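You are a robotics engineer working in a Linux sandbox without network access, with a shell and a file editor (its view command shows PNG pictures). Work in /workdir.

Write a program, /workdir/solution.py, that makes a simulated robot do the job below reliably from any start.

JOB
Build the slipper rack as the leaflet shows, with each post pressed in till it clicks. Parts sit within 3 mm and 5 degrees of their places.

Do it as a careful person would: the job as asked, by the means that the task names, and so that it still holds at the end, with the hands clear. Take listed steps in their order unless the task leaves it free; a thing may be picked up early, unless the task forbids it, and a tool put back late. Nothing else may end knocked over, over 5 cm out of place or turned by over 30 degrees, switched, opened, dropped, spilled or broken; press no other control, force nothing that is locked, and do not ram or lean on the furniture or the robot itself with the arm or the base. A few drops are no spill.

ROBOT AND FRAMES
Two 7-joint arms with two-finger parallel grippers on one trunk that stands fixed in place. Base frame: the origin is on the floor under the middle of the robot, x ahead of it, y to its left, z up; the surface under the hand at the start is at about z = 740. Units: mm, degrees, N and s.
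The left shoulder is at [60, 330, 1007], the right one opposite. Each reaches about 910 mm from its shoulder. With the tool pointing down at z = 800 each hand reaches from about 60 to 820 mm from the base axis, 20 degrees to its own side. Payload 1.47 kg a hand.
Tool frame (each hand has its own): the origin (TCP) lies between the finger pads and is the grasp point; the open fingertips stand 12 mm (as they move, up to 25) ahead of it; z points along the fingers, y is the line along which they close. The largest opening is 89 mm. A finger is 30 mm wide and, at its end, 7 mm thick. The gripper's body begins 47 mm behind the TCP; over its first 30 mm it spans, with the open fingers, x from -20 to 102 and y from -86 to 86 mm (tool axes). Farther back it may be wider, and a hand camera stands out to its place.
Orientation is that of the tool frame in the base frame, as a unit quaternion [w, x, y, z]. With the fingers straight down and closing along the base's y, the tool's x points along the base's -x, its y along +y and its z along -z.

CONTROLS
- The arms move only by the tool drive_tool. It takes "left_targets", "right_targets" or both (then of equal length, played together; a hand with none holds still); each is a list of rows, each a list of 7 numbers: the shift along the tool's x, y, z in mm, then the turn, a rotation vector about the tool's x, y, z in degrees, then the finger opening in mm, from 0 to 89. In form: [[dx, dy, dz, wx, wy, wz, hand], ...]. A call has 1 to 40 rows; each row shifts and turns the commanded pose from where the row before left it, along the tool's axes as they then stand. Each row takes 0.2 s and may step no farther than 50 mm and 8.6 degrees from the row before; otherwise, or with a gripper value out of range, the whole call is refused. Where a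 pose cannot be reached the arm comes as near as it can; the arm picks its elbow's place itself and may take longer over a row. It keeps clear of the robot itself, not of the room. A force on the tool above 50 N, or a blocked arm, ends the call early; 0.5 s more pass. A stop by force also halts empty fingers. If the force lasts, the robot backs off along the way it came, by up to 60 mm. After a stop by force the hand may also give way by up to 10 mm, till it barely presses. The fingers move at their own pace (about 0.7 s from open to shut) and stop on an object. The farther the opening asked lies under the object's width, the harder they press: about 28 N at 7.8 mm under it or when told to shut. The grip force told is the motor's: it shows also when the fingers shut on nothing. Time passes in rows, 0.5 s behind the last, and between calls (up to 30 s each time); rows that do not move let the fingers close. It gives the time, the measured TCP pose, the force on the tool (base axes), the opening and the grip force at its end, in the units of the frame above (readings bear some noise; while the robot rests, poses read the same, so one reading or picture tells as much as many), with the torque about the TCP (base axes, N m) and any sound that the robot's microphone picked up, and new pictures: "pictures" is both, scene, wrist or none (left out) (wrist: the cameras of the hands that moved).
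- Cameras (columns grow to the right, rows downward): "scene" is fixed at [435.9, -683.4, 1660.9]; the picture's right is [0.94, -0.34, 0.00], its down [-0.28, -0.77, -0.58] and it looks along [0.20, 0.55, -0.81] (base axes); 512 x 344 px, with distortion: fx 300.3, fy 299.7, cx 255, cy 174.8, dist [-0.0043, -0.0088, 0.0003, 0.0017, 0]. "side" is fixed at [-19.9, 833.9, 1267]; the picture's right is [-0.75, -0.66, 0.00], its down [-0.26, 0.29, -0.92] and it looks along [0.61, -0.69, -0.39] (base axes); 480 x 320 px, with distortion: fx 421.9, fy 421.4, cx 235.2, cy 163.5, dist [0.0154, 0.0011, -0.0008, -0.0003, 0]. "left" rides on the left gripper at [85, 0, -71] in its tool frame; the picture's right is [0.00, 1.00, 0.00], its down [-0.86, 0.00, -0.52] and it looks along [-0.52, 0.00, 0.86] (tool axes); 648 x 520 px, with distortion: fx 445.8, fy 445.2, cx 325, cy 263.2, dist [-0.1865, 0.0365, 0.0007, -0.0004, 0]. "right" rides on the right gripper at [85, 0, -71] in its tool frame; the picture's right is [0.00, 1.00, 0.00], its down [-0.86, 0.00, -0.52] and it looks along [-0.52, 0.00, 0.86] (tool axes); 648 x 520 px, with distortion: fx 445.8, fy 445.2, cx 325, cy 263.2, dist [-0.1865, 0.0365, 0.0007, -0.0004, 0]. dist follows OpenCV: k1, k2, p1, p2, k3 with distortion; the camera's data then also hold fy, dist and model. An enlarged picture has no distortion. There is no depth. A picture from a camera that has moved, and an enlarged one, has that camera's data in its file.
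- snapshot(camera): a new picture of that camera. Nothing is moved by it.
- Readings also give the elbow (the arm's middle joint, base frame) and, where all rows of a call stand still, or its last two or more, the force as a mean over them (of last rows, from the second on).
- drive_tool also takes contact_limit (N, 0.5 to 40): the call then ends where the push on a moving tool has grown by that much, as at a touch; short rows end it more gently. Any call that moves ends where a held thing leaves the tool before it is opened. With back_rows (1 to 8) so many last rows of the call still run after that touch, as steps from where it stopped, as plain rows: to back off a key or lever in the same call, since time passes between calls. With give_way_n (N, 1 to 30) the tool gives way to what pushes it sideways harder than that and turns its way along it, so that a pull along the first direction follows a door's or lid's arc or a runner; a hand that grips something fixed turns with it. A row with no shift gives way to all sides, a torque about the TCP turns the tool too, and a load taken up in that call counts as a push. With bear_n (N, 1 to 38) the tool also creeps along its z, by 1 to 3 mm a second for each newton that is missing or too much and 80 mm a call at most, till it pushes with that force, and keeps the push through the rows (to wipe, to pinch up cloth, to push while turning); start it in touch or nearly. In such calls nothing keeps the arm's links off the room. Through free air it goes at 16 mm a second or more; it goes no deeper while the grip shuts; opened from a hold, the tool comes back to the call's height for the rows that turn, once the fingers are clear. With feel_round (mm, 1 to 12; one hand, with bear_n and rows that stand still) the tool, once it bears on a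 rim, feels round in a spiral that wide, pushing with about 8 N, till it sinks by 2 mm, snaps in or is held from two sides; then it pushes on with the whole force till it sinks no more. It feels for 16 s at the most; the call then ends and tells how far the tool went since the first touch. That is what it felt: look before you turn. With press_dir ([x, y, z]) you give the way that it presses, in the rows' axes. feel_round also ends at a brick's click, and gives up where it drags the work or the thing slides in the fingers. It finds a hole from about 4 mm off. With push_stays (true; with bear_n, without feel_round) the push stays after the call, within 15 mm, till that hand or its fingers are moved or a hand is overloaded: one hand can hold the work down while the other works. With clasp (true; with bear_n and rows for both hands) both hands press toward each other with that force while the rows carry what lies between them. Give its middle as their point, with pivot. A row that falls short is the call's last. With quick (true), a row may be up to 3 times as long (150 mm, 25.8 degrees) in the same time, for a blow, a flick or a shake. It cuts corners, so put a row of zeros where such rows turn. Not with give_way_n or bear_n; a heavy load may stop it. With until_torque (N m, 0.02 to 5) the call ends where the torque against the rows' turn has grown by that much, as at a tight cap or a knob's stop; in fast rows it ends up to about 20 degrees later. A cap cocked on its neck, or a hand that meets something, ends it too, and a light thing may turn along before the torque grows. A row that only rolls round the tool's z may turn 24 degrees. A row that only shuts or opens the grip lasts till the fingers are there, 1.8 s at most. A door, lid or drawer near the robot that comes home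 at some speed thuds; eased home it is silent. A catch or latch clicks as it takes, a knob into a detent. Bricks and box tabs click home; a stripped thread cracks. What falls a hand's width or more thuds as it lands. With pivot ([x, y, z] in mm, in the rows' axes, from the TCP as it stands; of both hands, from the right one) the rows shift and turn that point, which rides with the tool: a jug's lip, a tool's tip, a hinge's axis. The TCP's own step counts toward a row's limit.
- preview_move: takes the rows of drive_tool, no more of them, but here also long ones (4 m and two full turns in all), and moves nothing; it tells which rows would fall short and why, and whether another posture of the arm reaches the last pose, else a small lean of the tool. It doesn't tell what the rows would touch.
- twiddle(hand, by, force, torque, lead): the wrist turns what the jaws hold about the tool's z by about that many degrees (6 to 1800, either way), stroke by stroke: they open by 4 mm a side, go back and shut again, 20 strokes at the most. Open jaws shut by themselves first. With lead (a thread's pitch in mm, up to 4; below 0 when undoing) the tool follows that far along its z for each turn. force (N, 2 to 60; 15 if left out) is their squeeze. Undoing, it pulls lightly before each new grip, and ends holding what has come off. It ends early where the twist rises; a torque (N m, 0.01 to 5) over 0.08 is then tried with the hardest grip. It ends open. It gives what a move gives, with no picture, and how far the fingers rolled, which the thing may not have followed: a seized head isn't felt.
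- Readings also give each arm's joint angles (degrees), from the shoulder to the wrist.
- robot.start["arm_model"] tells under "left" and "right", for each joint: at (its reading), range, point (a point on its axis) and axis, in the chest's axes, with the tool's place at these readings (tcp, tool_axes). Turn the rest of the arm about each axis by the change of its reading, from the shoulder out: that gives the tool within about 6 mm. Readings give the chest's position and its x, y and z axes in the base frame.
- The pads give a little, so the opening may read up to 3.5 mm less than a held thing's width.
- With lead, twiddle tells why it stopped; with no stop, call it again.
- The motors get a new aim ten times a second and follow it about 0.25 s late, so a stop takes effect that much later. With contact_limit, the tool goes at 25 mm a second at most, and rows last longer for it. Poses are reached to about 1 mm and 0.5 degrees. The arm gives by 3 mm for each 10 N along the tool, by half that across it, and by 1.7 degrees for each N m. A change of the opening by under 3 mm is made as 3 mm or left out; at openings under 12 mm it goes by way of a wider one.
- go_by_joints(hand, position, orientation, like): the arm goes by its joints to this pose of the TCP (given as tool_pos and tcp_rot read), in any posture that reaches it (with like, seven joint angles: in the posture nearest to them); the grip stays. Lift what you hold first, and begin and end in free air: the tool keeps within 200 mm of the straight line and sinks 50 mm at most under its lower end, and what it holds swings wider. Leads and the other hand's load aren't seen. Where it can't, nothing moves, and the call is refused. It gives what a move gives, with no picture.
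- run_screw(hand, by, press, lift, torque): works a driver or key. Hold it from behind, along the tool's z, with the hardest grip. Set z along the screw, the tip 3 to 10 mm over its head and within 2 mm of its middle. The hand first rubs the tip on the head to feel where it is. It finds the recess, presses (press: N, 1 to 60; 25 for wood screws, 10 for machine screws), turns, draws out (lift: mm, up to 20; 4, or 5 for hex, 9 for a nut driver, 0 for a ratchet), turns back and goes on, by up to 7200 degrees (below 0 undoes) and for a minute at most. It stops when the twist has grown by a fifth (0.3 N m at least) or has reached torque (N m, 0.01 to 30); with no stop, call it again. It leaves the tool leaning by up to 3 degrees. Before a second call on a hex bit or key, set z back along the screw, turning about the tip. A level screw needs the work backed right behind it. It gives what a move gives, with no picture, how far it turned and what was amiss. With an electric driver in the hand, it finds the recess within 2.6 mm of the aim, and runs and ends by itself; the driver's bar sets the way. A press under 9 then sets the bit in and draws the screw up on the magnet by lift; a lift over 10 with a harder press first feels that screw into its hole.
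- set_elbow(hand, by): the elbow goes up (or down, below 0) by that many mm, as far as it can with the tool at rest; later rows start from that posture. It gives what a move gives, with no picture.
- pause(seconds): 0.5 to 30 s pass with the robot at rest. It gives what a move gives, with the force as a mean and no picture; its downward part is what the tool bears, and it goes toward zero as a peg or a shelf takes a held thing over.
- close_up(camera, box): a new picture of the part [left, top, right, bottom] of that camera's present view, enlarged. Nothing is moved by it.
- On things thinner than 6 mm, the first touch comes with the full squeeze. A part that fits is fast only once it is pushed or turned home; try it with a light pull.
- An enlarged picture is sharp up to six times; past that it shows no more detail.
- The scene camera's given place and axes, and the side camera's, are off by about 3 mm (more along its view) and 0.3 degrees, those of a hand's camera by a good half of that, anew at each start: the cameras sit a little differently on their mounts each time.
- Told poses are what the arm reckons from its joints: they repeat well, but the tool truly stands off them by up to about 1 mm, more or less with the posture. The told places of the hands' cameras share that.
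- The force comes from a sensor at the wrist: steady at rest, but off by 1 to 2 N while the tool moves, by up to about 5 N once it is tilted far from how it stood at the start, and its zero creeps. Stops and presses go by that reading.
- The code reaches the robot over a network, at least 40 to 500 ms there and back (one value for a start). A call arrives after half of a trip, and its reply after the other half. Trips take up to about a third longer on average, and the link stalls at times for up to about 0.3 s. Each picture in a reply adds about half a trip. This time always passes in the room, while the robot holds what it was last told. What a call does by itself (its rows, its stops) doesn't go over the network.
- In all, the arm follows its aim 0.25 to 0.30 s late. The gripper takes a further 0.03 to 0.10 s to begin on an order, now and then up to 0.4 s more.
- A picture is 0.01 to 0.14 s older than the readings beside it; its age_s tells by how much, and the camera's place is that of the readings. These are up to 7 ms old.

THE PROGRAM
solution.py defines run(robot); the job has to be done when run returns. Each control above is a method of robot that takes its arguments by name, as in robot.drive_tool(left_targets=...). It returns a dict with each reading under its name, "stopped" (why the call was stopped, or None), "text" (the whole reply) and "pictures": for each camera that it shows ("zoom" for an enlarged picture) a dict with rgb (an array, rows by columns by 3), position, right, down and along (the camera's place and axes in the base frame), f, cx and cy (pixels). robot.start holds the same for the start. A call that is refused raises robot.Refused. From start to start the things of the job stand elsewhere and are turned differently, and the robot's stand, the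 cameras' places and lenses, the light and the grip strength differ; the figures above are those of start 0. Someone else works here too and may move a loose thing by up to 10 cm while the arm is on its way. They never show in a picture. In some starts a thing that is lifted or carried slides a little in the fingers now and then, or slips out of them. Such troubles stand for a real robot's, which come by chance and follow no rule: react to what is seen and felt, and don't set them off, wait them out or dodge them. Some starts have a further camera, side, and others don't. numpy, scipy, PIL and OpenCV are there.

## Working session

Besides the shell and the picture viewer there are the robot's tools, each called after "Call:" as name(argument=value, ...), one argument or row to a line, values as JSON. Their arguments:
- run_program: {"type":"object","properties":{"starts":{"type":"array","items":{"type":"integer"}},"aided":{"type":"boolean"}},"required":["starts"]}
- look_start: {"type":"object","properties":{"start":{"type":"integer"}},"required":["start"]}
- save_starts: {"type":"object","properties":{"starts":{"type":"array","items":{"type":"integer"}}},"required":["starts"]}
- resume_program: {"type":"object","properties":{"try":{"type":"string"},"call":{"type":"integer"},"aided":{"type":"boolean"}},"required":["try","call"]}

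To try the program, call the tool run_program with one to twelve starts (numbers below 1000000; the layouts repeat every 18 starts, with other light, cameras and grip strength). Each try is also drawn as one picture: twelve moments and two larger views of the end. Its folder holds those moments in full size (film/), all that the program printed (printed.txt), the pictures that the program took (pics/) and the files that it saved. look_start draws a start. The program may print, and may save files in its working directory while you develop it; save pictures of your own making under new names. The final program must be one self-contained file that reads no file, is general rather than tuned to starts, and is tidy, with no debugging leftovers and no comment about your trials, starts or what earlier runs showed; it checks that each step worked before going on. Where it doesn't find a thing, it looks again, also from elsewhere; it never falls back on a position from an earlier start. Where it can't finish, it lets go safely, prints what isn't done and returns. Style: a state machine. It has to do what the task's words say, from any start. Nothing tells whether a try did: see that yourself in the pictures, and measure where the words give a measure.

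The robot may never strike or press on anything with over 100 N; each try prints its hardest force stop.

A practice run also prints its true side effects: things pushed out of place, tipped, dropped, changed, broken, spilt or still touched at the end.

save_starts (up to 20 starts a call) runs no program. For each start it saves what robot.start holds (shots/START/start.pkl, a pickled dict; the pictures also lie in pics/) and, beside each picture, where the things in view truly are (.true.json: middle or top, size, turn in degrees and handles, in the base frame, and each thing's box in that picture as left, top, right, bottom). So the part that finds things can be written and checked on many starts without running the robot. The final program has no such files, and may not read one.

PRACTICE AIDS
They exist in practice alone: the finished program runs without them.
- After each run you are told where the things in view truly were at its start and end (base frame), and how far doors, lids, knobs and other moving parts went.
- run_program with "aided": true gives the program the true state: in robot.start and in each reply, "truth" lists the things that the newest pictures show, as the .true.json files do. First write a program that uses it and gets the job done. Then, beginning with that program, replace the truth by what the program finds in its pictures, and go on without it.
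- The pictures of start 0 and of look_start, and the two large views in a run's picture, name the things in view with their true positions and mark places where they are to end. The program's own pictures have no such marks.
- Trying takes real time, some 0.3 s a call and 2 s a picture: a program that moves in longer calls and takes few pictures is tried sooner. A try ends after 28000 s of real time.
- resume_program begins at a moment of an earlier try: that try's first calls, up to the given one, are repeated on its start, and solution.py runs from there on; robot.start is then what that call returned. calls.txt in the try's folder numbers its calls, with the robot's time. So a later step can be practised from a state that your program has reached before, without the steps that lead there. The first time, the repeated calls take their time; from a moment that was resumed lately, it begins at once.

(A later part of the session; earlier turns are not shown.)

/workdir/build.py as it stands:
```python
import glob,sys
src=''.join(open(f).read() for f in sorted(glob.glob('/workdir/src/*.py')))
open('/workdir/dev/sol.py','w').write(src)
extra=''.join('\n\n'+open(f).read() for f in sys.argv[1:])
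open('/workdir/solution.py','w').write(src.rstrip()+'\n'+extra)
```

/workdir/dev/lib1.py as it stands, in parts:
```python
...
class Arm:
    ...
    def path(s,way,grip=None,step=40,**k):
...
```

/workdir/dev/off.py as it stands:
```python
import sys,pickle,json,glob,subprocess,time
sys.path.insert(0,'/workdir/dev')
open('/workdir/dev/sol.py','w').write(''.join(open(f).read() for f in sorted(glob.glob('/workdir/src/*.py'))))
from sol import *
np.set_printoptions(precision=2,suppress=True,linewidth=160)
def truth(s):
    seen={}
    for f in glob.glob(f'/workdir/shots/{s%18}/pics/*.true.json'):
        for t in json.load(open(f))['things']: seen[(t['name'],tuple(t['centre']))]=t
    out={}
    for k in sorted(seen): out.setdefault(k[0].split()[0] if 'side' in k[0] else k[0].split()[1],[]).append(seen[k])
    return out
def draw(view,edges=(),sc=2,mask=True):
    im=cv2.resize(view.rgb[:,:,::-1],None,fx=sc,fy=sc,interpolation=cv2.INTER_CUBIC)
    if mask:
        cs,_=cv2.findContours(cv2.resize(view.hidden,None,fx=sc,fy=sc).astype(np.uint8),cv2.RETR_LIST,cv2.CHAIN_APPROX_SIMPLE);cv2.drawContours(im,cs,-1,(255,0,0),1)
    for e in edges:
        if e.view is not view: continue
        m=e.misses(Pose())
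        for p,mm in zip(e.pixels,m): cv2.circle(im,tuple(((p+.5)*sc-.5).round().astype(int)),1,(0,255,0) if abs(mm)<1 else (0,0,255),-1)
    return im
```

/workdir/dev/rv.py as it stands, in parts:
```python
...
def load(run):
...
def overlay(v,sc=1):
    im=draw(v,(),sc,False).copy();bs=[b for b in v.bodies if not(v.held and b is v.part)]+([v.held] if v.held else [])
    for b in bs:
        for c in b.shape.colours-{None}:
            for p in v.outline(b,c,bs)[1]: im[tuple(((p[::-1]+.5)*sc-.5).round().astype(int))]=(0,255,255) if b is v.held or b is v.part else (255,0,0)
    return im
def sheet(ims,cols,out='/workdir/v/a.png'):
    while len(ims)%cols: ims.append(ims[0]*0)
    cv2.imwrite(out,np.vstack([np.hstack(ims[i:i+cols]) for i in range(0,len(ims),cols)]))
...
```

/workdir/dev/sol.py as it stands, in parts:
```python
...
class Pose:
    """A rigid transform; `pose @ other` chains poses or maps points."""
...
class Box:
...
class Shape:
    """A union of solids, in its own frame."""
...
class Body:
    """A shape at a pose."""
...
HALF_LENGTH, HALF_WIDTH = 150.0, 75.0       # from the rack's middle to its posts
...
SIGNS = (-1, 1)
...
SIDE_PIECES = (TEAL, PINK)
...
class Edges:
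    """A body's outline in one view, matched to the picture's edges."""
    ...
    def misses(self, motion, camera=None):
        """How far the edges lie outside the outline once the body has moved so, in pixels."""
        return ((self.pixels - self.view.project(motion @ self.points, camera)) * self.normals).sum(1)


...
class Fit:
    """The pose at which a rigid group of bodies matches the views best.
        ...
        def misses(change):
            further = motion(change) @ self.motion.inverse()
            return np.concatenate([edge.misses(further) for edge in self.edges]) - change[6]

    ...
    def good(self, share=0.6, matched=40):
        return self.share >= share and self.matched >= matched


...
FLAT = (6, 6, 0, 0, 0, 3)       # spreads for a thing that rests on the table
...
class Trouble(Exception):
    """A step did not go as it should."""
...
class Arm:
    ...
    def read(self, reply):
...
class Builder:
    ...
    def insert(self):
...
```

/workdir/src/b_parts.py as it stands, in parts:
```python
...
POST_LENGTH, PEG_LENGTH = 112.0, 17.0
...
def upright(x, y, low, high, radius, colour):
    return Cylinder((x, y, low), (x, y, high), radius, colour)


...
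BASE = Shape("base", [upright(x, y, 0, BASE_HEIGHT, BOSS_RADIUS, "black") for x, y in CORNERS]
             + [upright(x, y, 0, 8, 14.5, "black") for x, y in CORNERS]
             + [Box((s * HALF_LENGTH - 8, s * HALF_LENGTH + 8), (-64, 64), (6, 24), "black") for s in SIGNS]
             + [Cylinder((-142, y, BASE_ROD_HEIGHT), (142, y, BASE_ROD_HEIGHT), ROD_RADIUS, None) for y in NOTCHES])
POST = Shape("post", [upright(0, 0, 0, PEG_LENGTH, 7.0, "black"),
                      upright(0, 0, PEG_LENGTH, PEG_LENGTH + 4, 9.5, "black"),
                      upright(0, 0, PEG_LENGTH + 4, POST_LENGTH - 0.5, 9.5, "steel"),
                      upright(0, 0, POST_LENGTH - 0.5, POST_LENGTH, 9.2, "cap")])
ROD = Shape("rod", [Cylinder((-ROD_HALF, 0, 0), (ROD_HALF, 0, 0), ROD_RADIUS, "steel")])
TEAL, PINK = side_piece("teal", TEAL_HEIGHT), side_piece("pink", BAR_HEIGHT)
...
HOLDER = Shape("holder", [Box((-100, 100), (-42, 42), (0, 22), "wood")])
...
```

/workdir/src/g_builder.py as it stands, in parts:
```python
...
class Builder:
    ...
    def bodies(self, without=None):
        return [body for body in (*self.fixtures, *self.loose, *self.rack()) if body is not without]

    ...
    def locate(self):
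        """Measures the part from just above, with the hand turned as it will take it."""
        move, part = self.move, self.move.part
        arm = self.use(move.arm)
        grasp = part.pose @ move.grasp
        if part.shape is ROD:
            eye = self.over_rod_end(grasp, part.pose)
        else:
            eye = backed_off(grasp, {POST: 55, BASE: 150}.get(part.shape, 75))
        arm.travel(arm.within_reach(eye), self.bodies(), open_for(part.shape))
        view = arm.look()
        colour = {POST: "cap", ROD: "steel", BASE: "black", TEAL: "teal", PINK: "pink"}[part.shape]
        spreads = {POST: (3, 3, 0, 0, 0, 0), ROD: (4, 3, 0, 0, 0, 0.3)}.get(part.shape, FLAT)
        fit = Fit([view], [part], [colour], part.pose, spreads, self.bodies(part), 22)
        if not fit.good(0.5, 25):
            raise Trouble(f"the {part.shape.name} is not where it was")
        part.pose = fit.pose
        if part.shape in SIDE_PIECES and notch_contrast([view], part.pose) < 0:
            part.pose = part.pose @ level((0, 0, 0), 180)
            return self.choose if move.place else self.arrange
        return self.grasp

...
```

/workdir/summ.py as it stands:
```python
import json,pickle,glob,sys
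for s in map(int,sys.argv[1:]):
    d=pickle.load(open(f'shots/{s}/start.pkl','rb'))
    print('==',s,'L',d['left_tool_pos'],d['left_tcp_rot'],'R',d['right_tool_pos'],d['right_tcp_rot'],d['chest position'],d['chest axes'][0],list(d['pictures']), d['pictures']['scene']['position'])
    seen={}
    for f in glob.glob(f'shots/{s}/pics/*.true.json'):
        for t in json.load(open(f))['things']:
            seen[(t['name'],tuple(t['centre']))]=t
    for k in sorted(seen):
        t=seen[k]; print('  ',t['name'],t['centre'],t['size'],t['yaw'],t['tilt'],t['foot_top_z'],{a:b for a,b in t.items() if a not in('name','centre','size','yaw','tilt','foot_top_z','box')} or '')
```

View /workdir/v/a.png

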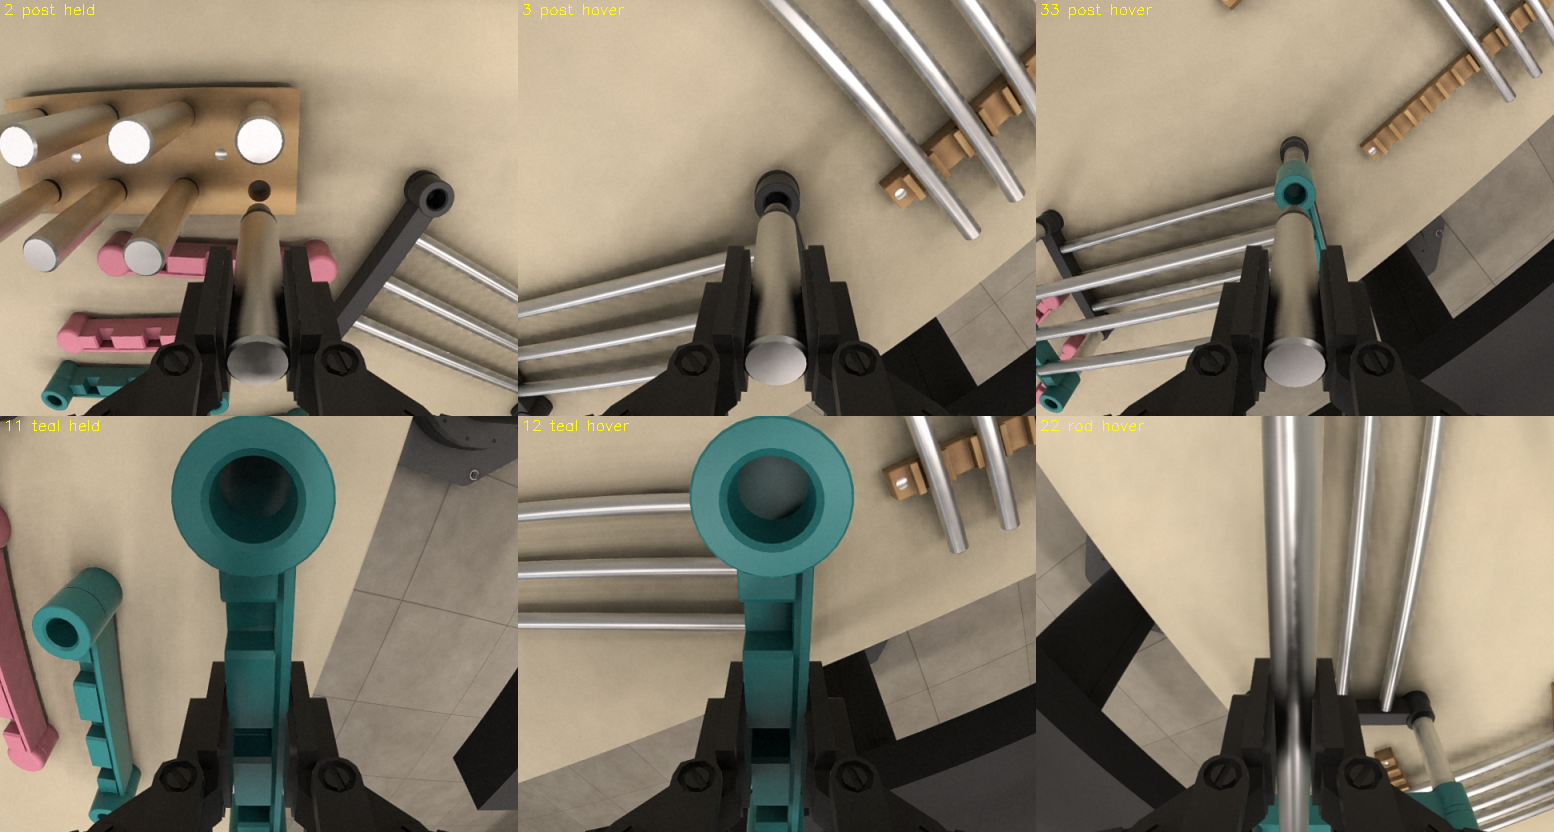

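```bash
cd /workdir && python - <<'E'
import re
p='src/b_parts.py';s=open(p).read()
s=s.replace('''upright(0, 0, PEG_LENGTH + 4, POST_LENGTH - 0.5, 9.5, "steel"),
                      upright(0, 0, POST_LENGTH - 0.5, POST_LENGTH, 9.2, "cap")])''','''upright(0, 0, PEG_LENGTH + 4, POST_LENGTH - 1.2, 9.5, "steel"),
                      upright(0, 0, POST_LENGTH - 0.1, POST_LENGTH, 8.6, "cap")])''')
open(p,'w').write(s)
p='src/g_builder.py';s=open(p).read()
s=s.replace('''        colour = {POST: "cap", ROD: "steel", BASE: "black", TEAL: "teal", PINK: "pink"}[part.shape]
        spreads = {POST: (3, 3, 0, 0, 0, 0), ROD: (4, 3, 0, 0, 0, 0.3)}.get(part.shape, FLAT)
        fit = Fit([view], [part], [colour], part.pose, spreads, self.bodies(part), 22)
        if not fit.good(0.5, 25):
            raise Trouble(f"the {part.shape.name} is not where it was")
        part.pose = fit.pose
''','''        colours = {POST: ["wood", "cap"], ROD: ["steel"], BASE: ["black"], TEAL: ["teal"], PINK: ["pink"]}[part.shape]
        spreads = {POST: (3, 3, 0, 0, 0, 0.3), ROD: (4, 3, 0, 0, 0, 0.3)}.get(part.shape, FLAT)
        group = [part]
        if part.shape is POST:
            group = [body for body in (*self.fixtures, *self.loose) if body.shape in (HOLDER, POST)]
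        fit = Fit([view], group, colours, part.pose, spreads, [body for body in self.bodies() if body not in group], 22)
        if not fit.good(0.5, 25):
            raise Trouble(f"the {part.shape.name} is not where it was")
        for body in group:
            body.pose = fit.motion @ body.pose
''')
open(p,'w').write(s)
E
python dev/t6.py; python build.py dev/devlog.py
```

```text
010_start17 ['wood'] [ 0.5   0.21  0.    0.    0.   -0.12 -0.48] 0.947136563876652 215 [670.32 268.94 743.  ] 0.07
010_start17 ['cap'] [ 0.92  0.84  0.    0.    0.   -0.06 -0.67] 0.9358108108108109 277 [669.69 269.36 743.  ] 0.24
010_start17 ['black'] [-0.71 -0.63  0.    0.    0.    0.26  0.11] 0.6428571428571429 18 [671.18 267.74 743.  ] 0.28
010_start17 ['wood', 'cap', 'black'] [ 0.86  0.72  0.    0.    0.   -0.09 -0.44] 0.7872727272727272 433 [669.81 269.3  743.  ] 0.65
[670.54 268.45 743.  ] [[670.0, 270.0, 799.0]]
010_start7 ['wood'] [-0.98 -1.26  0.    0.    0.   -0.12 -0.25] 0.8787878787878788 203 [719.69 471.45 743.  ] 0.07
010_start7 ['cap'] [-1.62 -0.92  0.    0.    0.   -0.05 -0.6 ] 0.8615916955017301 249 [719.35 470.81 743.  ] 0.24
010_start7 ['black'] [-0.14 -1.47  0.    0.    0.   -0.09  0.05] 0.5 10 [719.91 472.29 743.  ] 0.21
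010_start7 ['wood', 'cap', 'black'] [-1.4  -1.05  0.    0.    0.   -0.08 -0.21] 0.7717996289424861 416 [719.48 471.03 743.  ] 0.64
[718.44 472.44 743.  ] [[720.0, 470.0, 799.0]]
```

Call:
run_program(
  starts=[17,7],
)

```text
start 17: the program ran to its end; ended at 400 s after 196 calls; force stops 0; side effects: slipper middle side is still touched; picture: runs/011_start17/film.png
truly, at the start (base frame, mm): rack base middle [573.0, 39.0, 753.0], turned 25.0 degrees; teal side piece middle [405.0, 302.0, 761.0], turned 12.0 degrees; teal side piece middle [482.0, 383.0, 761.0], turned 5.0 degrees; shelf rod middle [575.0, -196.0, 762.0], turned 90.0 degrees; shelf rod middle [575.0, -234.0, 762.0], turned 90.0 degrees; shelf rod middle [575.0, -276.0, 762.0], turned 90.0 degrees; pink side piece middle [543.0, 356.0, 754.0], turned 5.0 degrees; pink side piece middle [615.0, 301.0, 754.0], turned -3.0 degrees; shelf rod middle [575.0, -316.0, 762.0], turned 90.0 degrees; shelf rod middle [575.0, -354.0, 762.0], turned 90.0 degrees; shelf rod middle [575.0, -394.0, 762.0], turned 90.0 degrees; rack post middle [670.0, 420.0, 799.0], turned -90.0 degrees; rack post middle [670.0, 370.0, 799.0], turned -90.0 degrees; rack post middle [670.0, 320.0, 799.0], turned -90.0 degrees; rack post middle [670.0, 270.0, 799.0], turned -90.0 degrees; rack post middle [720.0, 420.0, 799.0], turned -90.0 degrees
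truly, at the end (base frame, mm): rack base middle [525.0, 43.0, 753.0], turned -108.0 degrees; teal side piece middle [479.0, -98.0, 892.0], turned 71.0 degrees; teal side piece middle [482.0, 383.0, 761.0], turned 5.0 degrees; shelf rod middle [575.0, -196.0, 762.0], turned 90.0 degrees; shelf rod middle [575.0, -234.0, 762.0], turned 90.0 degrees; shelf rod middle [575.0, -276.0, 762.0], turned 90.0 degrees; pink side piece middle [543.0, 356.0, 754.0], turned 5.0 degrees; pink side piece middle [615.0, 301.0, 754.0], turned -3.0 degrees; shelf rod middle [575.0, -316.0, 762.0], turned 90.0 degrees; shelf rod middle [575.0, -354.0, 762.0], turned 90.0 degrees; shelf rod middle [575.0, -394.0, 762.0], turned 90.0 degrees; rack post middle [643.0, 163.0, 805.0], turned -108.0 degrees; rack post middle [408.0, -76.0, 805.0], turned 172.0 degrees; rack post middle [670.0, 320.0, 799.0], turned -90.0 degrees; rack post middle [550.0, -122.0, 805.0], turned -88.0 degrees; rack post middle [720.0, 420.0, 799.0], turned -90.0 degrees
Trouble: the teal does not go in

start 7: the program ran to its end; ended at 478 s after 232 calls; force stops 0; side effects: none; picture: runs/011_start7/film.png
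truly, at the start (base frame, mm): rack base middle [581.0, 98.0, 753.0], turned -109.0 degrees; teal side piece middle [478.0, 446.0, 761.0], turned 7.0 degrees; teal side piece middle [663.0, 474.0, 761.0], turned -175.0 degrees; shelf rod middle [625.0, -146.0, 762.0], turned 90.0 degrees; shelf rod middle [625.0, -184.0, 762.0], turned 90.0 degrees; shelf rod middle [625.0, -226.0, 762.0], turned 90.0 degrees; pink side piece middle [569.0, 397.0, 754.0], turned -2.0 degrees; pink side piece middle [866.0, 420.0, 754.0], turned 0.0 degrees; shelf rod middle [625.0, -266.0, 762.0], turned 90.0 degrees; shelf rod middle [625.0, -304.0, 762.0], turned 90.0 degrees; shelf rod middle [625.0, -344.0, 762.0], turned 90.0 degrees; rack post middle [720.0, 470.0, 799.0], turned -90.0 degrees; rack post middle [720.0, 420.0, 799.0], turned -90.0 degrees; rack post middle [720.0, 370.0, 799.0], turned -90.0 degrees; rack post middle [720.0, 320.0, 799.0], turned -90.0 degrees; rack post middle [770.0, 470.0, 799.0], turned -90.0 degrees
truly, at the end (base frame, mm): rack base middle [522.0, 88.0, 753.0], turned -90.0 degrees; teal side piece middle [523.0, -62.0, 862.0], turned 90.0 degrees; teal side piece middle [521.0, 238.0, 862.0], turned -90.0 degrees; shelf rod middle [625.0, -146.0, 762.0], turned 90.0 degrees; shelf rod middle [625.0, -184.0, 762.0], turned 90.0 degrees; shelf rod middle [625.0, -226.0, 762.0], turned 90.0 degrees; pink side piece middle [569.0, 397.0, 754.0], turned -2.0 degrees; pink side piece middle [866.0, 420.0, 754.0], turned 0.0 degrees; shelf rod middle [625.0, -266.0, 762.0], turned 90.0 degrees; shelf rod middle [625.0, -304.0, 762.0], turned 90.0 degrees; shelf rod middle [625.0, -344.0, 762.0], turned 90.0 degrees; rack post middle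 [598.0, -62.0, 805.0], turned -168.0 degrees; rack post middle [448.0, -63.0, 805.0], turned 170.0 degrees; rack post middle [446.0, 237.0, 805.0], turned -158.0 degrees; rack post middle [720.0, 320.0, 799.0], turned -90.0 degrees; rack post middle [596.0, 238.0, 805.0], turned -150.0 degrees
Trouble: the rod is not where it was
```

```bash
cd /workdir && grep -v '#' runs/011_start17/log.txt | sed -n '28,200p' | cut -c1-170; echo; grep -v '#' runs/011_start7/log.txt | tail -32 | cut -c1-170
```

```text
> locate t 163.5 call 61 post [670.1 268.6 743. ] -> [-150.  -75.    9.]
   fit v[21] holder wood+cap [ 0.7  0.3  0.   0.   0.   0.  -0.5] share 0.88 n 464 [669.8 269.2 743. ] h90.3 l0.0
> grasp t 175.4 call 64
> align t 183.2 call 68
   fit v[22] post cap+black [-2.4 -0.2  0.5  0.1  0.2 -0.  -0.1] share 0.46 n 27 [ 525.2 -146.6  879.7] h-42.7 l0.5
   fit v[22] base black+teal+pink+cap [ 0.6  1.1  0.   0.   0.   0.4 -0. ] share 0.79 n 67 [ 550.  -122.6  749. ] h72.7 l0.0
> insert t 188.5 call 70
> press t 198.0 call 75
> choose t 213.2 call 87
> locate t 213.2 call 87 post [669.3 369.2 743. ] -> [-150.   75.    9.]
   fit v[23] holder wood+cap [ 0.5 -0.2  0.   0.   0.   0.  -0.9] share 0.80 n 503 [669.5 369.8 743. ] h90.3 l0.0
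> grasp t 220.0 call 90
> align t 227.8 call 94
   fit v[24] post cap+black [-2.2 -0.2  0.7 -0.1 -0.  -0.  -0.1] share 0.62 n 36 [378.3 -98.2 879.8] h-52.6 l0.1
   fit v[24] base black+teal+pink+cap [ 1.5 -0.   0.   0.   0.  -0.5 -0.2] share 1.00 n 144 [407.2 -76.6 749. ] h72.2 l0.0
> insert t 236.2 call 97
> press t 245.5 call 102
> choose t 259.4 call 113
> locate t 259.4 call 113 post [669.2 419.8 743. ] -> [150. -75.   9.]
   fit v[25] holder wood+cap [-0.5 -0.4  0.   0.   0.  -0.  -1. ] share 0.80 n 462 [669.7 419.3 743. ] h90.2 l0.0
> grasp t 265.8 call 115
> align t 273.8 call 119
   fit v[26] post cap+black [-2.8 -0.2  1.   0.3  0.3 -0.   0. ] share 0.81 n 47 [649.8 196.  879.2] h-18.1 l0.6
   fit v[26] base black+teal+pink+cap [-0.5 -0.8  0.   0.   0.  -0.1 -0. ] share 0.90 n 82 [642.3 162.5 749. ] h72.1 l0.0
> insert t 280.0 call 122
> press t 289.6 call 127
> choose t 306.0 call 140
> locate t 306.0 call 140 post [720.3 269.5 743. ] -> [150.  75.   9.]
   fit v[27] holder wood+cap [ 0.2  0.7  0.   0.   0.   0.  -0.9] share 0.80 n 395 [719.6 269.7 743. ] h90.3 l0.0
> grasp t 311.0 call 142
> align t 318.8 call 146
   fit v[28] post cap+black [-2.7 -0.2 -0.1  0.3  0.3 -0.  -0.1] share 0.70 n 42 [504.1 241.7 880.1] h-13.0 l0.7
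   fit v[28] base black+teal+pink+cap [ 0.2 -0.5  0.   0.   0.   0.3 -0.1] share 0.97 n 125 [500.  208.6 749. ] h72.4 l0.0
> insert t 323.0 call 148
> press t 332.5 call 153
> choose t 345.5 call 163
> locate t 345.5 call 163 teal [396.2 307.8 740. ] -> [-150.   -0.  101.]
   fit v[29] teal teal [8.7 6.1 0.  0.  0.  0.2 1. ] share 0.79 n 273 [404.  300.4 740. ] h-78.1 l0.0
> grasp t 351.4 call 166
> align t 359.3 call 170
   fit v[30] teal teal [-1.3  0.2 -3.3 -0.2 -2.5 -0.8  0.8] share 0.87 n 123 [492.9 -57.1 907.5] h-16.5 l2.8
   fit v[30] base black+teal+pink+cap [-0.5  1.9  0.   0.   0.  -0.2 -0.6] share 0.85 n 187 [478.7 -99.9 841. ] h72.2 l0.0
> insert t 365.8 call 173
> align t 371.9 call 177
   fit v[31] teal teal [-0.2  0.6 -1.8 -0.2 -1.5 -0.4  0.6] share 0.75 n 109 [493.7 -58.9 903.5] h-18.0 l1.1
   fit v[31] base black+teal+pink+cap [ 0.1  0.1  0.   0.   0.   0.  -0.6] share 0.82 n 169 [478.6 -99.8 841. ] h72.2 l0.0
> insert t 374.6 call 179
> align t 381.3 call 183
   fit v[32] teal teal [ 2.1  0.6  2.1 -0.1 -1.6  0.4  0.3] share 0.66 n 97 [496.8 -59.1 897.3] h-19.5 l2.7
   fit v[32] base black+teal+pink+cap [-0.5 -0.3  0.   0.   0.   0.1 -0.6] share 0.82 n 159 [ 478.8 -100.3  841. ] h72.2 l0.0
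> insert t 385.0 call 186
> align t 391.4 call 190
   fit v[33] teal teal [-0.  -0.2 -1.2 -0.2 -1.  -0.2  0.2] share 0.74 n 104 [492.5 -56.3 903. ] h-18.5 l4.9
   fit v[33] base black+teal+pink+cap [ 0.4  0.2  0.   0.   0.  -0.1 -0.5] share 0.84 n 157 [478.7 -99.8 841. ] h72.2 l0.0
> insert t 394.1 call 192
> recover t 400.1 call 196 the teal does not go in

   fit v[30] base black+teal+pink+cap [ 0.1 -4.3  0.   0.   0.   0.1 -0.4] share 0.90 n 166 [524.8 -62.7 841. ] h89.9 l0.0
> insert t 372.3 call 175
> align t 378.7 call 179
   fit v[31] teal teal [ 2.   0.1 -2.   0.1 -5.8  0.2  0.8] share 0.64 n 93 [526.4 -16.5 901.6] h-0.8 l1.4
   fit v[31] base black+teal+pink+cap [-0.2  0.5  0.   0.   0.  -0.  -0.5] share 0.86 n 168 [524.4 -62.9 841. ] h89.9 l0.0
> insert t 381.4 call 181
> align t 387.7 call 185
   fit v[32] teal teal [ 3.8 -0.5  3.7  0.1  0.5  0.5  0.6] share 0.70 n 112 [527.  -15.8 894.2] h-0.9 l11.3
   fit v[32] base black+teal+pink+cap [ 0.1 -0.1  0.   0.   0.  -0.1 -0.4] share 0.85 n 177 [524.5 -62.8 841. ] h89.9 l0.0
> insert t 390.4 call 187
> press t 400.0 call 192
> choose t 408.3 call 197
> locate t 408.3 call 197 teal [661.9 474.6 740. ] -> [150.   0. 101.]
   fit v[33] teal teal [ 0.5 -0.9  0.   0.   0.   0.1  1.2] share 0.83 n 306 [662.8 475.1 740. ] h94.0 l0.0
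> grasp t 416.1 call 200
> align t 423.8 call 204
   fit v[34] teal teal [ 0.1 -0.5 -8.1  0.4 -5.4  0.9  0.7] share 0.72 n 90 [525.6 193.2 912.4] h-1.4 l5.0
   fit v[34] base black+teal+pink+cap [ 1.4  2.8  0.   0.   0.  -0.1 -0.7] share 0.85 n 170 [522.4 238.6 841. ] h89.8 l0.0
> insert t 430.5 call 207
> align t 436.5 call 211
   fit v[35] teal teal [ 2.   0.  -0.4  0.1 -5.7  0.1  0.9] share 0.66 n 96 [525.9 193.4 897.1] h0.5 l0.4
   fit v[35] base black+teal+pink+cap [-0.2 -0.2  0.   0.   0.   0.  -0.8] share 0.80 n 148 [522.5 238.4 841. ] h89.8 l0.0
> insert t 439.2 call 213
> align t 445.3 call 217
   fit v[36] teal teal [ 3.9  0.5  3.3 -0.1  0.5 -0.6  0.7] share 0.74 n 117 [526.5 193.2 893.2] h1.2 l11.7
   fit v[36] base black+teal+pink+cap [-0.2 -0.1  0.   0.   0.  -0.  -0.6] share 0.78 n 156 [522.6 238.2 841. ] h89.7 l0.0
> insert t 448.0 call 219
> press t 457.7 call 224
> choose t 465.6 call 229
> locate t 465.6 call 229 rod [ 625.1 -143.9  762. ] -> [  0.  -40.  124.5]
   fit v[37] rod steel [ 0.4  2.5  0.   0.   0.   0.2 -0. ] share 0.43 n 29 [ 625.5 -141.4  762. ] h0.1 l0.0
> recover t 477.5 call 232 the rod is not where it was
```

```bash
cd /workdir && python dev/rv.py 3 0.9 011_start17:22,29,30 011_start7:30,34,37
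```

```text
(no output)
```

View /workdir/v/a.png

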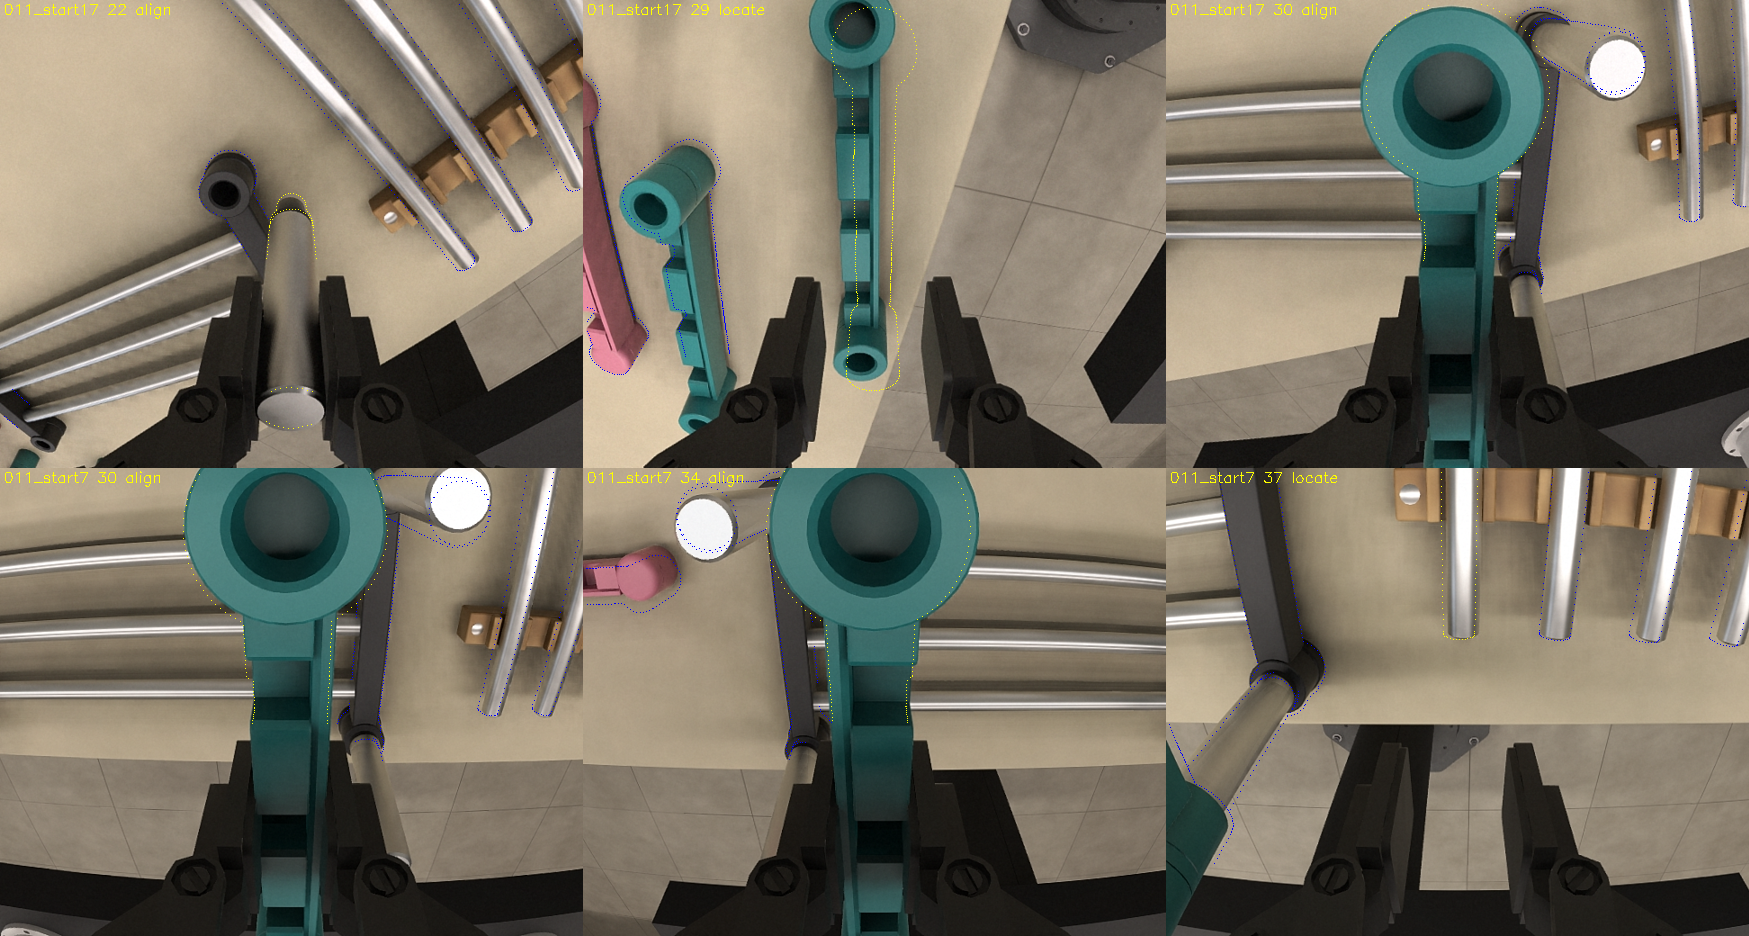

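```bash
cd /workdir && python summ.py 17 | sort -u -k1,2 | cut -c1-150 | head; sed -n '/locate t 345/,/align t 381/p' runs/011_start17/log.txt | cut -c1-200; sed -n '/> grasp t 175/,/> choose t 213/p' runs/011_start17/log.txt | cut -c1-200
```

```text
   pink side piece [543.0, 356.0, 754.0] [27.0, 177.0, 28.0] 5.0 0 [740.0, 768.0] 
   rack base [573.0, 39.0, 753.0] [329.0, 179.0, 26.0] 25.0 0 [740.0, 766.0] 
   rack post [670.0, 270.0, 799.0] [19.0, 19.0, 112.0] -90.0 0 [743.0, 855.0] 
   shelf rod [575.0, -394.0, 762.0] [13.0, 13.0, 308.0] 90.0 90 [755.0, 770.0] 
   teal side piece [405.0, 302.0, 761.0] [27.0, 177.0, 42.0] 12.0 0 [740.0, 782.0] 
== 17 L [332.6, 623.4, 998.4] [0.0, 0.0, 1.0, 0.0] R [451.0, -106.2, 1043.9] [0.001, 0.0, 1.0, 0.0] [-0.0, 0.1, 1006.9] [1.0, 0.0, 0.0] ['scene', 'rig
> locate t 345.5 call 163 teal [396.2 307.8 740. ] -> [-150.   -0.  101.]
    #164 l n15 [396.8 309.  842.3] h-78.8 l0.2 F [0.3 0.6 0.2] w 32.1 j7 -66 el 1302 
    #165 l n2 [396.2 308.  843.6] h-78.2 l0.2 F [0.3 0.4 0. ] w 32.1 j7 -65 el 1301 
    #166 l n2 [396.3 308.  843.5] h-78.2 l0.2 F [ 0.2  0.4 -0.1] w 32.1 j7 -65 el 1301 
   fit v[29] teal teal [8.7 6.1 0.  0.  0.  0.2 1. ] share 0.79 n 273 [404.  300.4 740. ] h-78.1 l0.0
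> grasp t 351.4 call 166
    #167 l n4 [404.8 300.9 818.6] h-78.2 l0.4 F [0.4 0.7 0. ] w 32.1 j7 -67 el 1303 
    #168 l n13 [404.2 300.8 767.9] h-78.3 l0.2 F [0.  0.1 0.4] w 32.1 j7 -75 el 1298 
    #169 l n1 [404.1 300.9 768. ] h-78.3 l0.2 F [-0.5  0.1  2. ] w 16.8 j7 -75 el 1298 
    #170 l n6 [403.6 300.6 807.6] h-78.3 l0.2 F [ 0.5  0.4 -0.3] w 16.8 j7 -68 el 1302 
> align t 359.3 call 170
    #171 l n18 [495.5 -57.4 903.8] h-17.4 l0.5 F [ 0.4  0.5 -0.6] w 16.8 j7 21 el 1250 
    #172 l n2 [494.4 -56.8 905. ] h-17.4 l0.5 F [ 0.1  0.4 -0.4] w 16.8 j7 20 el 1251 
    #173 l n2 [494.5 -56.7 904.9] h-17.4 l0.5 F [ 0.1  0.4 -0.4] w 16.8 j7 20 el 1251 
   fit v[30] teal teal [-1.3  0.2 -3.3 -0.2 -2.5 -0.8  0.8] share 0.87 n 123 [492.9 -57.1 907.5] h-16.5 l2.8
   fit v[30] base black+teal+pink+cap [-0.5  1.9  0.   0.   0.  -0.2 -0.6] share 0.85 n 187 [478.7 -99.9 841. ] h72.2 l0.0
> insert t 365.8 call 173
    #174 l n5 [480.5 -99.9 898.7] h-18.9 l2.4 F [ 0.3 -0.1 -0.3] w 16.8 j7 24 el 1243 
    #175 l n4 [479.5 -99.8 891.7] h-18.9 l2.4 F [-0.1  0.4 -0.3] w 16.8 j7 24 el 1241 
    #176 l n15 [ 479.6 -100.7  889.9] h-18.5 l2.1 F [-2.2  1.2  0.8] w 16.8 j7 24 el 1240 ['stopped in row 5 (left hand): the force on the tool changed by as much']
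    #177 l n2 [481.  -99.6 897.2] h-18.4 l3.1 F [ 0.5  0.4 -0.1] w 16.8 j7 25 el 1243 
> align t 371.9 call 177
    #178 l n5 [494.6 -57.8 902. ] h-18.6 l2.4 F [ 0.1  0.6 -0.5] w 16.8 j7 21 el 1255 
    #179 l n2 [494.6 -58.  902.5] h-18.6 l2.6 F [ 0.1  0.5 -0.6] w 16.8 j7 21 el 1255 
   fit v[31] teal teal [-0.2  0.6 -1.8 -0.2 -1.5 -0.4  0.6] share 0.75 n 109 [493.7 -58.9 903.5] h-18.0 l1.1
   fit v[31] base black+teal+pink+cap [ 0.1  0.1  0.   0.   0.   0.  -0.6] share 0.82 n 169 [478.6 -99.8 841. ] h72.2 l0.0
> insert t 374.6 call 179
    #180 l n5 [480.6 -99.5 896.7] h-19.1 l3.8 F [ 0.   0.5 -0.3] w 16.8 j7 25 el 1245 
    #181 l n4 [481.4 -98.7 893.7] h-18.9 l3.2 F [0.  1.7 4.7] w 16.8 j7 25 el 1244 
    #182 l n16 [ 481.6 -100.   887.5] h-19.1 l4.7 F [0.3 0.6 0.3] w 17.2 j7 25 el 1245 ['stopped in row 7 (left hand): the force on the tool changed by as much']
    #183 l n2 [479.1 -99.2 895.1] h-19.0 l4.1 F [ 0.1  0.4 -0.6] w 17.2 j7 25 el 1246 
> align t 381.3 call 183
> grasp t 175.4 call 64
    #65 l n4 [670.3 269.8 892.5] h-44.9 l0.4 F [-0.5  0.3 -0.3] w 31.6 j7 -45 el 1226 
    #66 l n13 [669.7 268.9 842. ] h-44.9 l0.3 F [ 0.3  0.3 -0.1] w 31.6 j7 -45 el 1216 
    #67 l n1 [669.7 268.9 842.2] h-44.9 l0.3 F [0.3 0.3 0.3] w 18.8 j7 -45 el 1216 
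    #68 l n6 [669.9 268.5 882.5] h-44.9 l0.3 F [ 0.3  0.1 -0.5] w 18.8 j7 -45 el 1225 
> align t 183.2 call 68
    #69 l n17 [ 527.2 -147.8  880.6] h-42.8 l0.1 F [ 0.2  0.2 -0.1] w 18.8 j7 0 el 1177 
    #70 l n2 [ 527.4 -147.9  881.1] h-42.8 l0.1 F [0.1 0.3 0. ] w 18.8 j7 0 el 1177 
   fit v[22] post cap+black [-2.4 -0.2  0.5  0.1  0.2 -0.  -0.1] share 0.46 n 27 [ 525.2 -146.6  879.7] h-42.7 l0.5
   fit v[22] base black+teal+pink+cap [ 0.6  1.1  0.   0.   0.   0.4 -0. ] share 0.79 n 67 [ 550.  -122.6  749. ] h72.7 l0.0
> insert t 188.5 call 70
    #71 l n5 [ 550.7 -122.4  877.6] h-42.9 l0.3 F [ 0.2 -0.1 -0.1] w 18.8 j7 -3 el 1175 
    #72 l n4 [ 550.3 -122.1  871.3] h-42.5 l0.0 F [ 0.   0.1 -0.2] w 18.8 j7 -2 el 1176 
    #73 l n14 [ 550.3 -123.5  849.4] h-42.5 l0.0 F [-1.1  1.3  4.7] w 18.8 j7 -3 el 1169 
    #74 l n1 [ 550.3 -123.3  849.3] h-42.5 l0.0 F [-0.1  0.1 -0.1] w 31.6 j7 -3 el 1170 
    #75 l n4 [ 550.3 -123.3  891. ] h-42.5 l0.0 F [ 0.2  0.  -0.1] w 31.6 j7 -2 el 1178 
> press t 198.0 call 75
    #76 l n4 [ 549.7 -122.5  907.9] h-42.9 l0.0 F [0.2 0.7 0.3] w 0.0 j7 -3 el 1181 
    #77 l n2 [ 549.9 -122.3  898.3] h-42.5 l0.0 F [ 0.1  0.4 -0.3] w 0.0 j7 -2 el 1180 
    #78 l n13 [ 550.2 -122.7  886.6] h-42.9 l0.1 F [0.2 0.2 0.5] w 0.0 j7 -3 el 1178 ['stopped in row 12 (left hand): the force on the tool changed by as muc']
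    #79 l n2 [ 550.2 -122.9  886.5] h-42.9 l0.1 F [0.1 0.4 2.7] w 0.0 j7 -3 el 1178 
    #80 l n2 [ 550.  -123.1  886.4] h-42.9 l0.4 F [-0.2  0.6  6.1] w 0.0 j7 -3 el 1178 
    #81 l n2 [ 550.8 -123.4  886.6] h-42.9 l0.4 F [-0.8  0.6  8.7] w 0.0 j7 -3 el 1179 
    #82 l n2 [ 550.5 -123.9  886.5] h-42.9 l0.5 F [-0.9  0.9 11.8] w 0.0 j7 -3 el 1179 
    #83 l n2 [ 550.7 -123.8  886.5] h-42.9 l0.7 F [-1.1  1.  14. ] w 0.0 j7 -3 el 1178 
    #84 l n2 [ 551.7 -124.4  886.4] h-42.9 l1.0 F [-0.8  1.  17.2] w 0.0 j7 -3 el 1178 
    #85 l n2 [ 550.3 -123.2  885.5] h-42.9 l0.5 F [-5.1  5.4 20.3] w 0.0 j7 -3 el 1178 ['heard: snap']
    #86 l n3 [ 548.6 -122.4  886. ] h-42.9 l0.0 F [ 0.4  0.3 -0.2] w 0.0 j7 -3 el 1180 
    #87 l n3 [ 549.1 -122.4  911.6] h-42.9 l0.1 F [ 0.   0.3 -0.2] w 0.0 j7 -3 el 1183 
> choose t 213.2 call 87
```

```bash
cd /workdir && cat > dev/t8.py <<'E'
from rv import *
import sol
def piece(colour,height,r=13.5,w=8.5,top=28,bot=2,floor=17,nw=6.8):
    blocks = [(-64, -40-nw), (-40+nw, -nw), (nw, 40-nw), (40+nw, 64)]
    return Shape(colour, [upright(s * HALF_WIDTH, 0, 0, height, r, colour) for s in SIGNS]
                 + [Box((-64, 64), (-w, -4.3), (bot, top), colour),
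                    Box((-64, 64), (-w, w), (bot, floor), colour)]
                 + [Box(xs, (-w, w), (bot, top), colour) for xs in blocks])
A=load('011_start17');B=load('011_start7')
items=[]
for v in A[21:]+B[21:]:
    if v.state=='locate':
        for b in v.bodies:
            if b.shape in SIDE_PIECES and b is not v.held:
                e=Edges(v,b,b.shape.name,v.bodies,8)
                if e.expected>150:
                    f=Fit([v],[b],[b.shape.name],b.pose,FLAT,[x for x in v.bodies if x is not b],22)
                    if f.share>.6: items.append((v,b,f.pose));print(b.shape.name,f.change,f.share,f.matched)
def score(**k):
    out=[]
    for v,b,pose in items:
        sh=piece(b.shape.name,42 if b.shape is TEAL else 28,**k)
        f=Fit([v],[Body(sh,pose)],[sh.name],pose,FLAT,[x for x in v.bodies if x is not b],4)
        m=np.concatenate([e.misses(Pose()) for e in f.edges])
        out.append((np.log1p((m/.7)**2).mean(),f.change[6]))
    return np.mean(out,0)
print(len(items))
for key,vals in dict(w=(8,8.25,8.5,8.75),r=(13.25,13.5,13.75),top=(27,27.5,28,28.5),bot=(0,1,2,3,4),floor=(15,16,17,18)).items():
    print(key,[(x,score(**{key:x}).round(3).tolist()) for x in vals])
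E
python dev/t8.py
```

```text
pink [-0.94 -1.02  0.    0.    0.    0.22 -0.37] 0.7544910179640718 126
pink [-1.46 -0.91  0.    0.    0.    0.08 -0.56] 0.6701570680628273 128
teal [-2.99  2.81  0.    0.    0.   -0.33 -0.37] 0.9267515923566879 291
teal [8.74 6.13 0.   0.   0.   0.23 1.05] 0.7913043478260869 273
pink [-2.55  1.33  0.    0.    0.    0.11 -0.64] 0.8832116788321168 242
pink [ 1.5   0.72  0.    0.    0.   -0.04 -0.03] 0.9792746113989638 189
pink [ 0.79  0.26  0.    0.    0.   -0.13  0.28] 0.8100263852242744 307
pink [-3.55  1.36  0.    0.    0.   -0.18 -0.61] 0.7801047120418848 149
teal [ 0.79  4.68  0.    0.    0.   -0.45  1.1 ] 0.7888888888888889 284
pink [-0.47  2.73  0.    0.    0.   -0.08 -0.36] 0.8481375358166189 296
teal [ 0.47 -0.94  0.    0.    0.    0.08  1.15] 0.8337874659400545 306
11
w [(8, [0.866, 0.055]), (8.25, [0.9, -0.346]), (8.5, [1.076, -0.752]), (8.75, [1.422, -1.125])]
r [(13.25, [1.05, -0.733]), (13.5, [1.076, -0.752]), (13.75, [1.116, -0.776])]
top [(27, [0.712, -0.405]), (27.5, [0.905, -0.59]), (28, [1.076, -0.752]), (28.5, [1.225, -0.901])]
bot [(0, [1.183, -0.838]), (1, [1.311, -0.998]), (2, [1.076, -0.752]), (3, [0.787, -0.511]), (4, [0.531, -0.265])]
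floor [(15, [1.051, -0.72]), (16, [1.039, -0.726]), (17, [1.076, -0.752]), (18, [1.096, -0.773])]
```

```bash
cd /workdir && cat >> dev/t8.py <<'E'
P=dict(w=8.5,r=13.5,top=28,bot=5,floor=17)
for it in range(2):
  for key,vals in dict(bot=(4,5,6,7,8),w=(8,8.25,8.5,8.75),r=(13.25,13.5,13.75),top=(27,27.5,28,28.5),floor=(15,16,17,18)).items():
    sc=[score(**{**P,key:x}) for x in vals];P[key]=vals[int(np.argmin([s[0] for s in sc]))]
    print(key,[(x,s.round(3).tolist()) for x,s in zip(vals,sc)])
print(P)
E
sed -i '/^for key,vals in dict(w=/,+1d' dev/t8.py; python dev/t8.py | tail -11; python - <<'E'
import sys;sys.path.insert(0,'/workdir/dev')
from rv import *
A=load('011_start17');B=load('011_start7')
ims=[cv2.resize(A[29].rgb[130:490,20:200,::-1],None,fx=2.5,fy=2.5,interpolation=cv2.INTER_CUBIC),cv2.resize(A[30].rgb[160:520,240:420,::-1],None,fx=2.5,fy=2.5,interpolation=cv2.INTER_CUBIC),cv2.resize(overlay(A[22],2.5)[400:1300,600:1050],None,fx=1,fy=1)]
sheet(ims,3)
E
```

```text
bot [(4, [0.531, -0.265]), (5, [0.468, 0.001]), (6, [0.665, 0.268]), (7, [0.929, 0.504]), (8, [1.149, 0.678])]
w [(8, [1.15, 0.812]), (8.25, [0.73, 0.412]), (8.5, [0.468, 0.001]), (8.75, [0.657, -0.409])]
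r [(13.25, [0.44, -0.0]), (13.5, [0.468, 0.001]), (13.75, [0.506, 0.0])]
top [(27, [0.692, 0.285]), (27.5, [0.539, 0.141]), (28, [0.44, -0.0]), (28.5, [0.438, -0.16])]
floor [(15, [0.467, -0.153]), (16, [0.451, -0.15]), (17, [0.438, -0.16]), (18, [0.456, -0.19])]
bot [(4, [0.63, -0.41]), (5, [0.438, -0.16]), (6, [0.481, 0.113]), (7, [0.76, 0.368]), (8, [1.029, 0.608])]
w [(8, [0.951, 0.661]), (8.25, [0.556, 0.255]), (8.5, [0.438, -0.16]), (8.75, [0.757, -0.563])]
r [(13.25, [0.438, -0.16]), (13.5, [0.468, -0.163]), (13.75, [0.503, -0.164])]
top [(27, [0.692, 0.285]), (27.5, [0.539, 0.141]), (28, [0.44, -0.0]), (28.5, [0.438, -0.16])]
floor [(15, [0.467, -0.153]), (16, [0.451, -0.15]), (17, [0.438, -0.16]), (18, [0.456, -0.19])]
{'w': 8.5, 'r': 13.25, 'top': 28.5, 'bot': 5, 'floor': 17}
```

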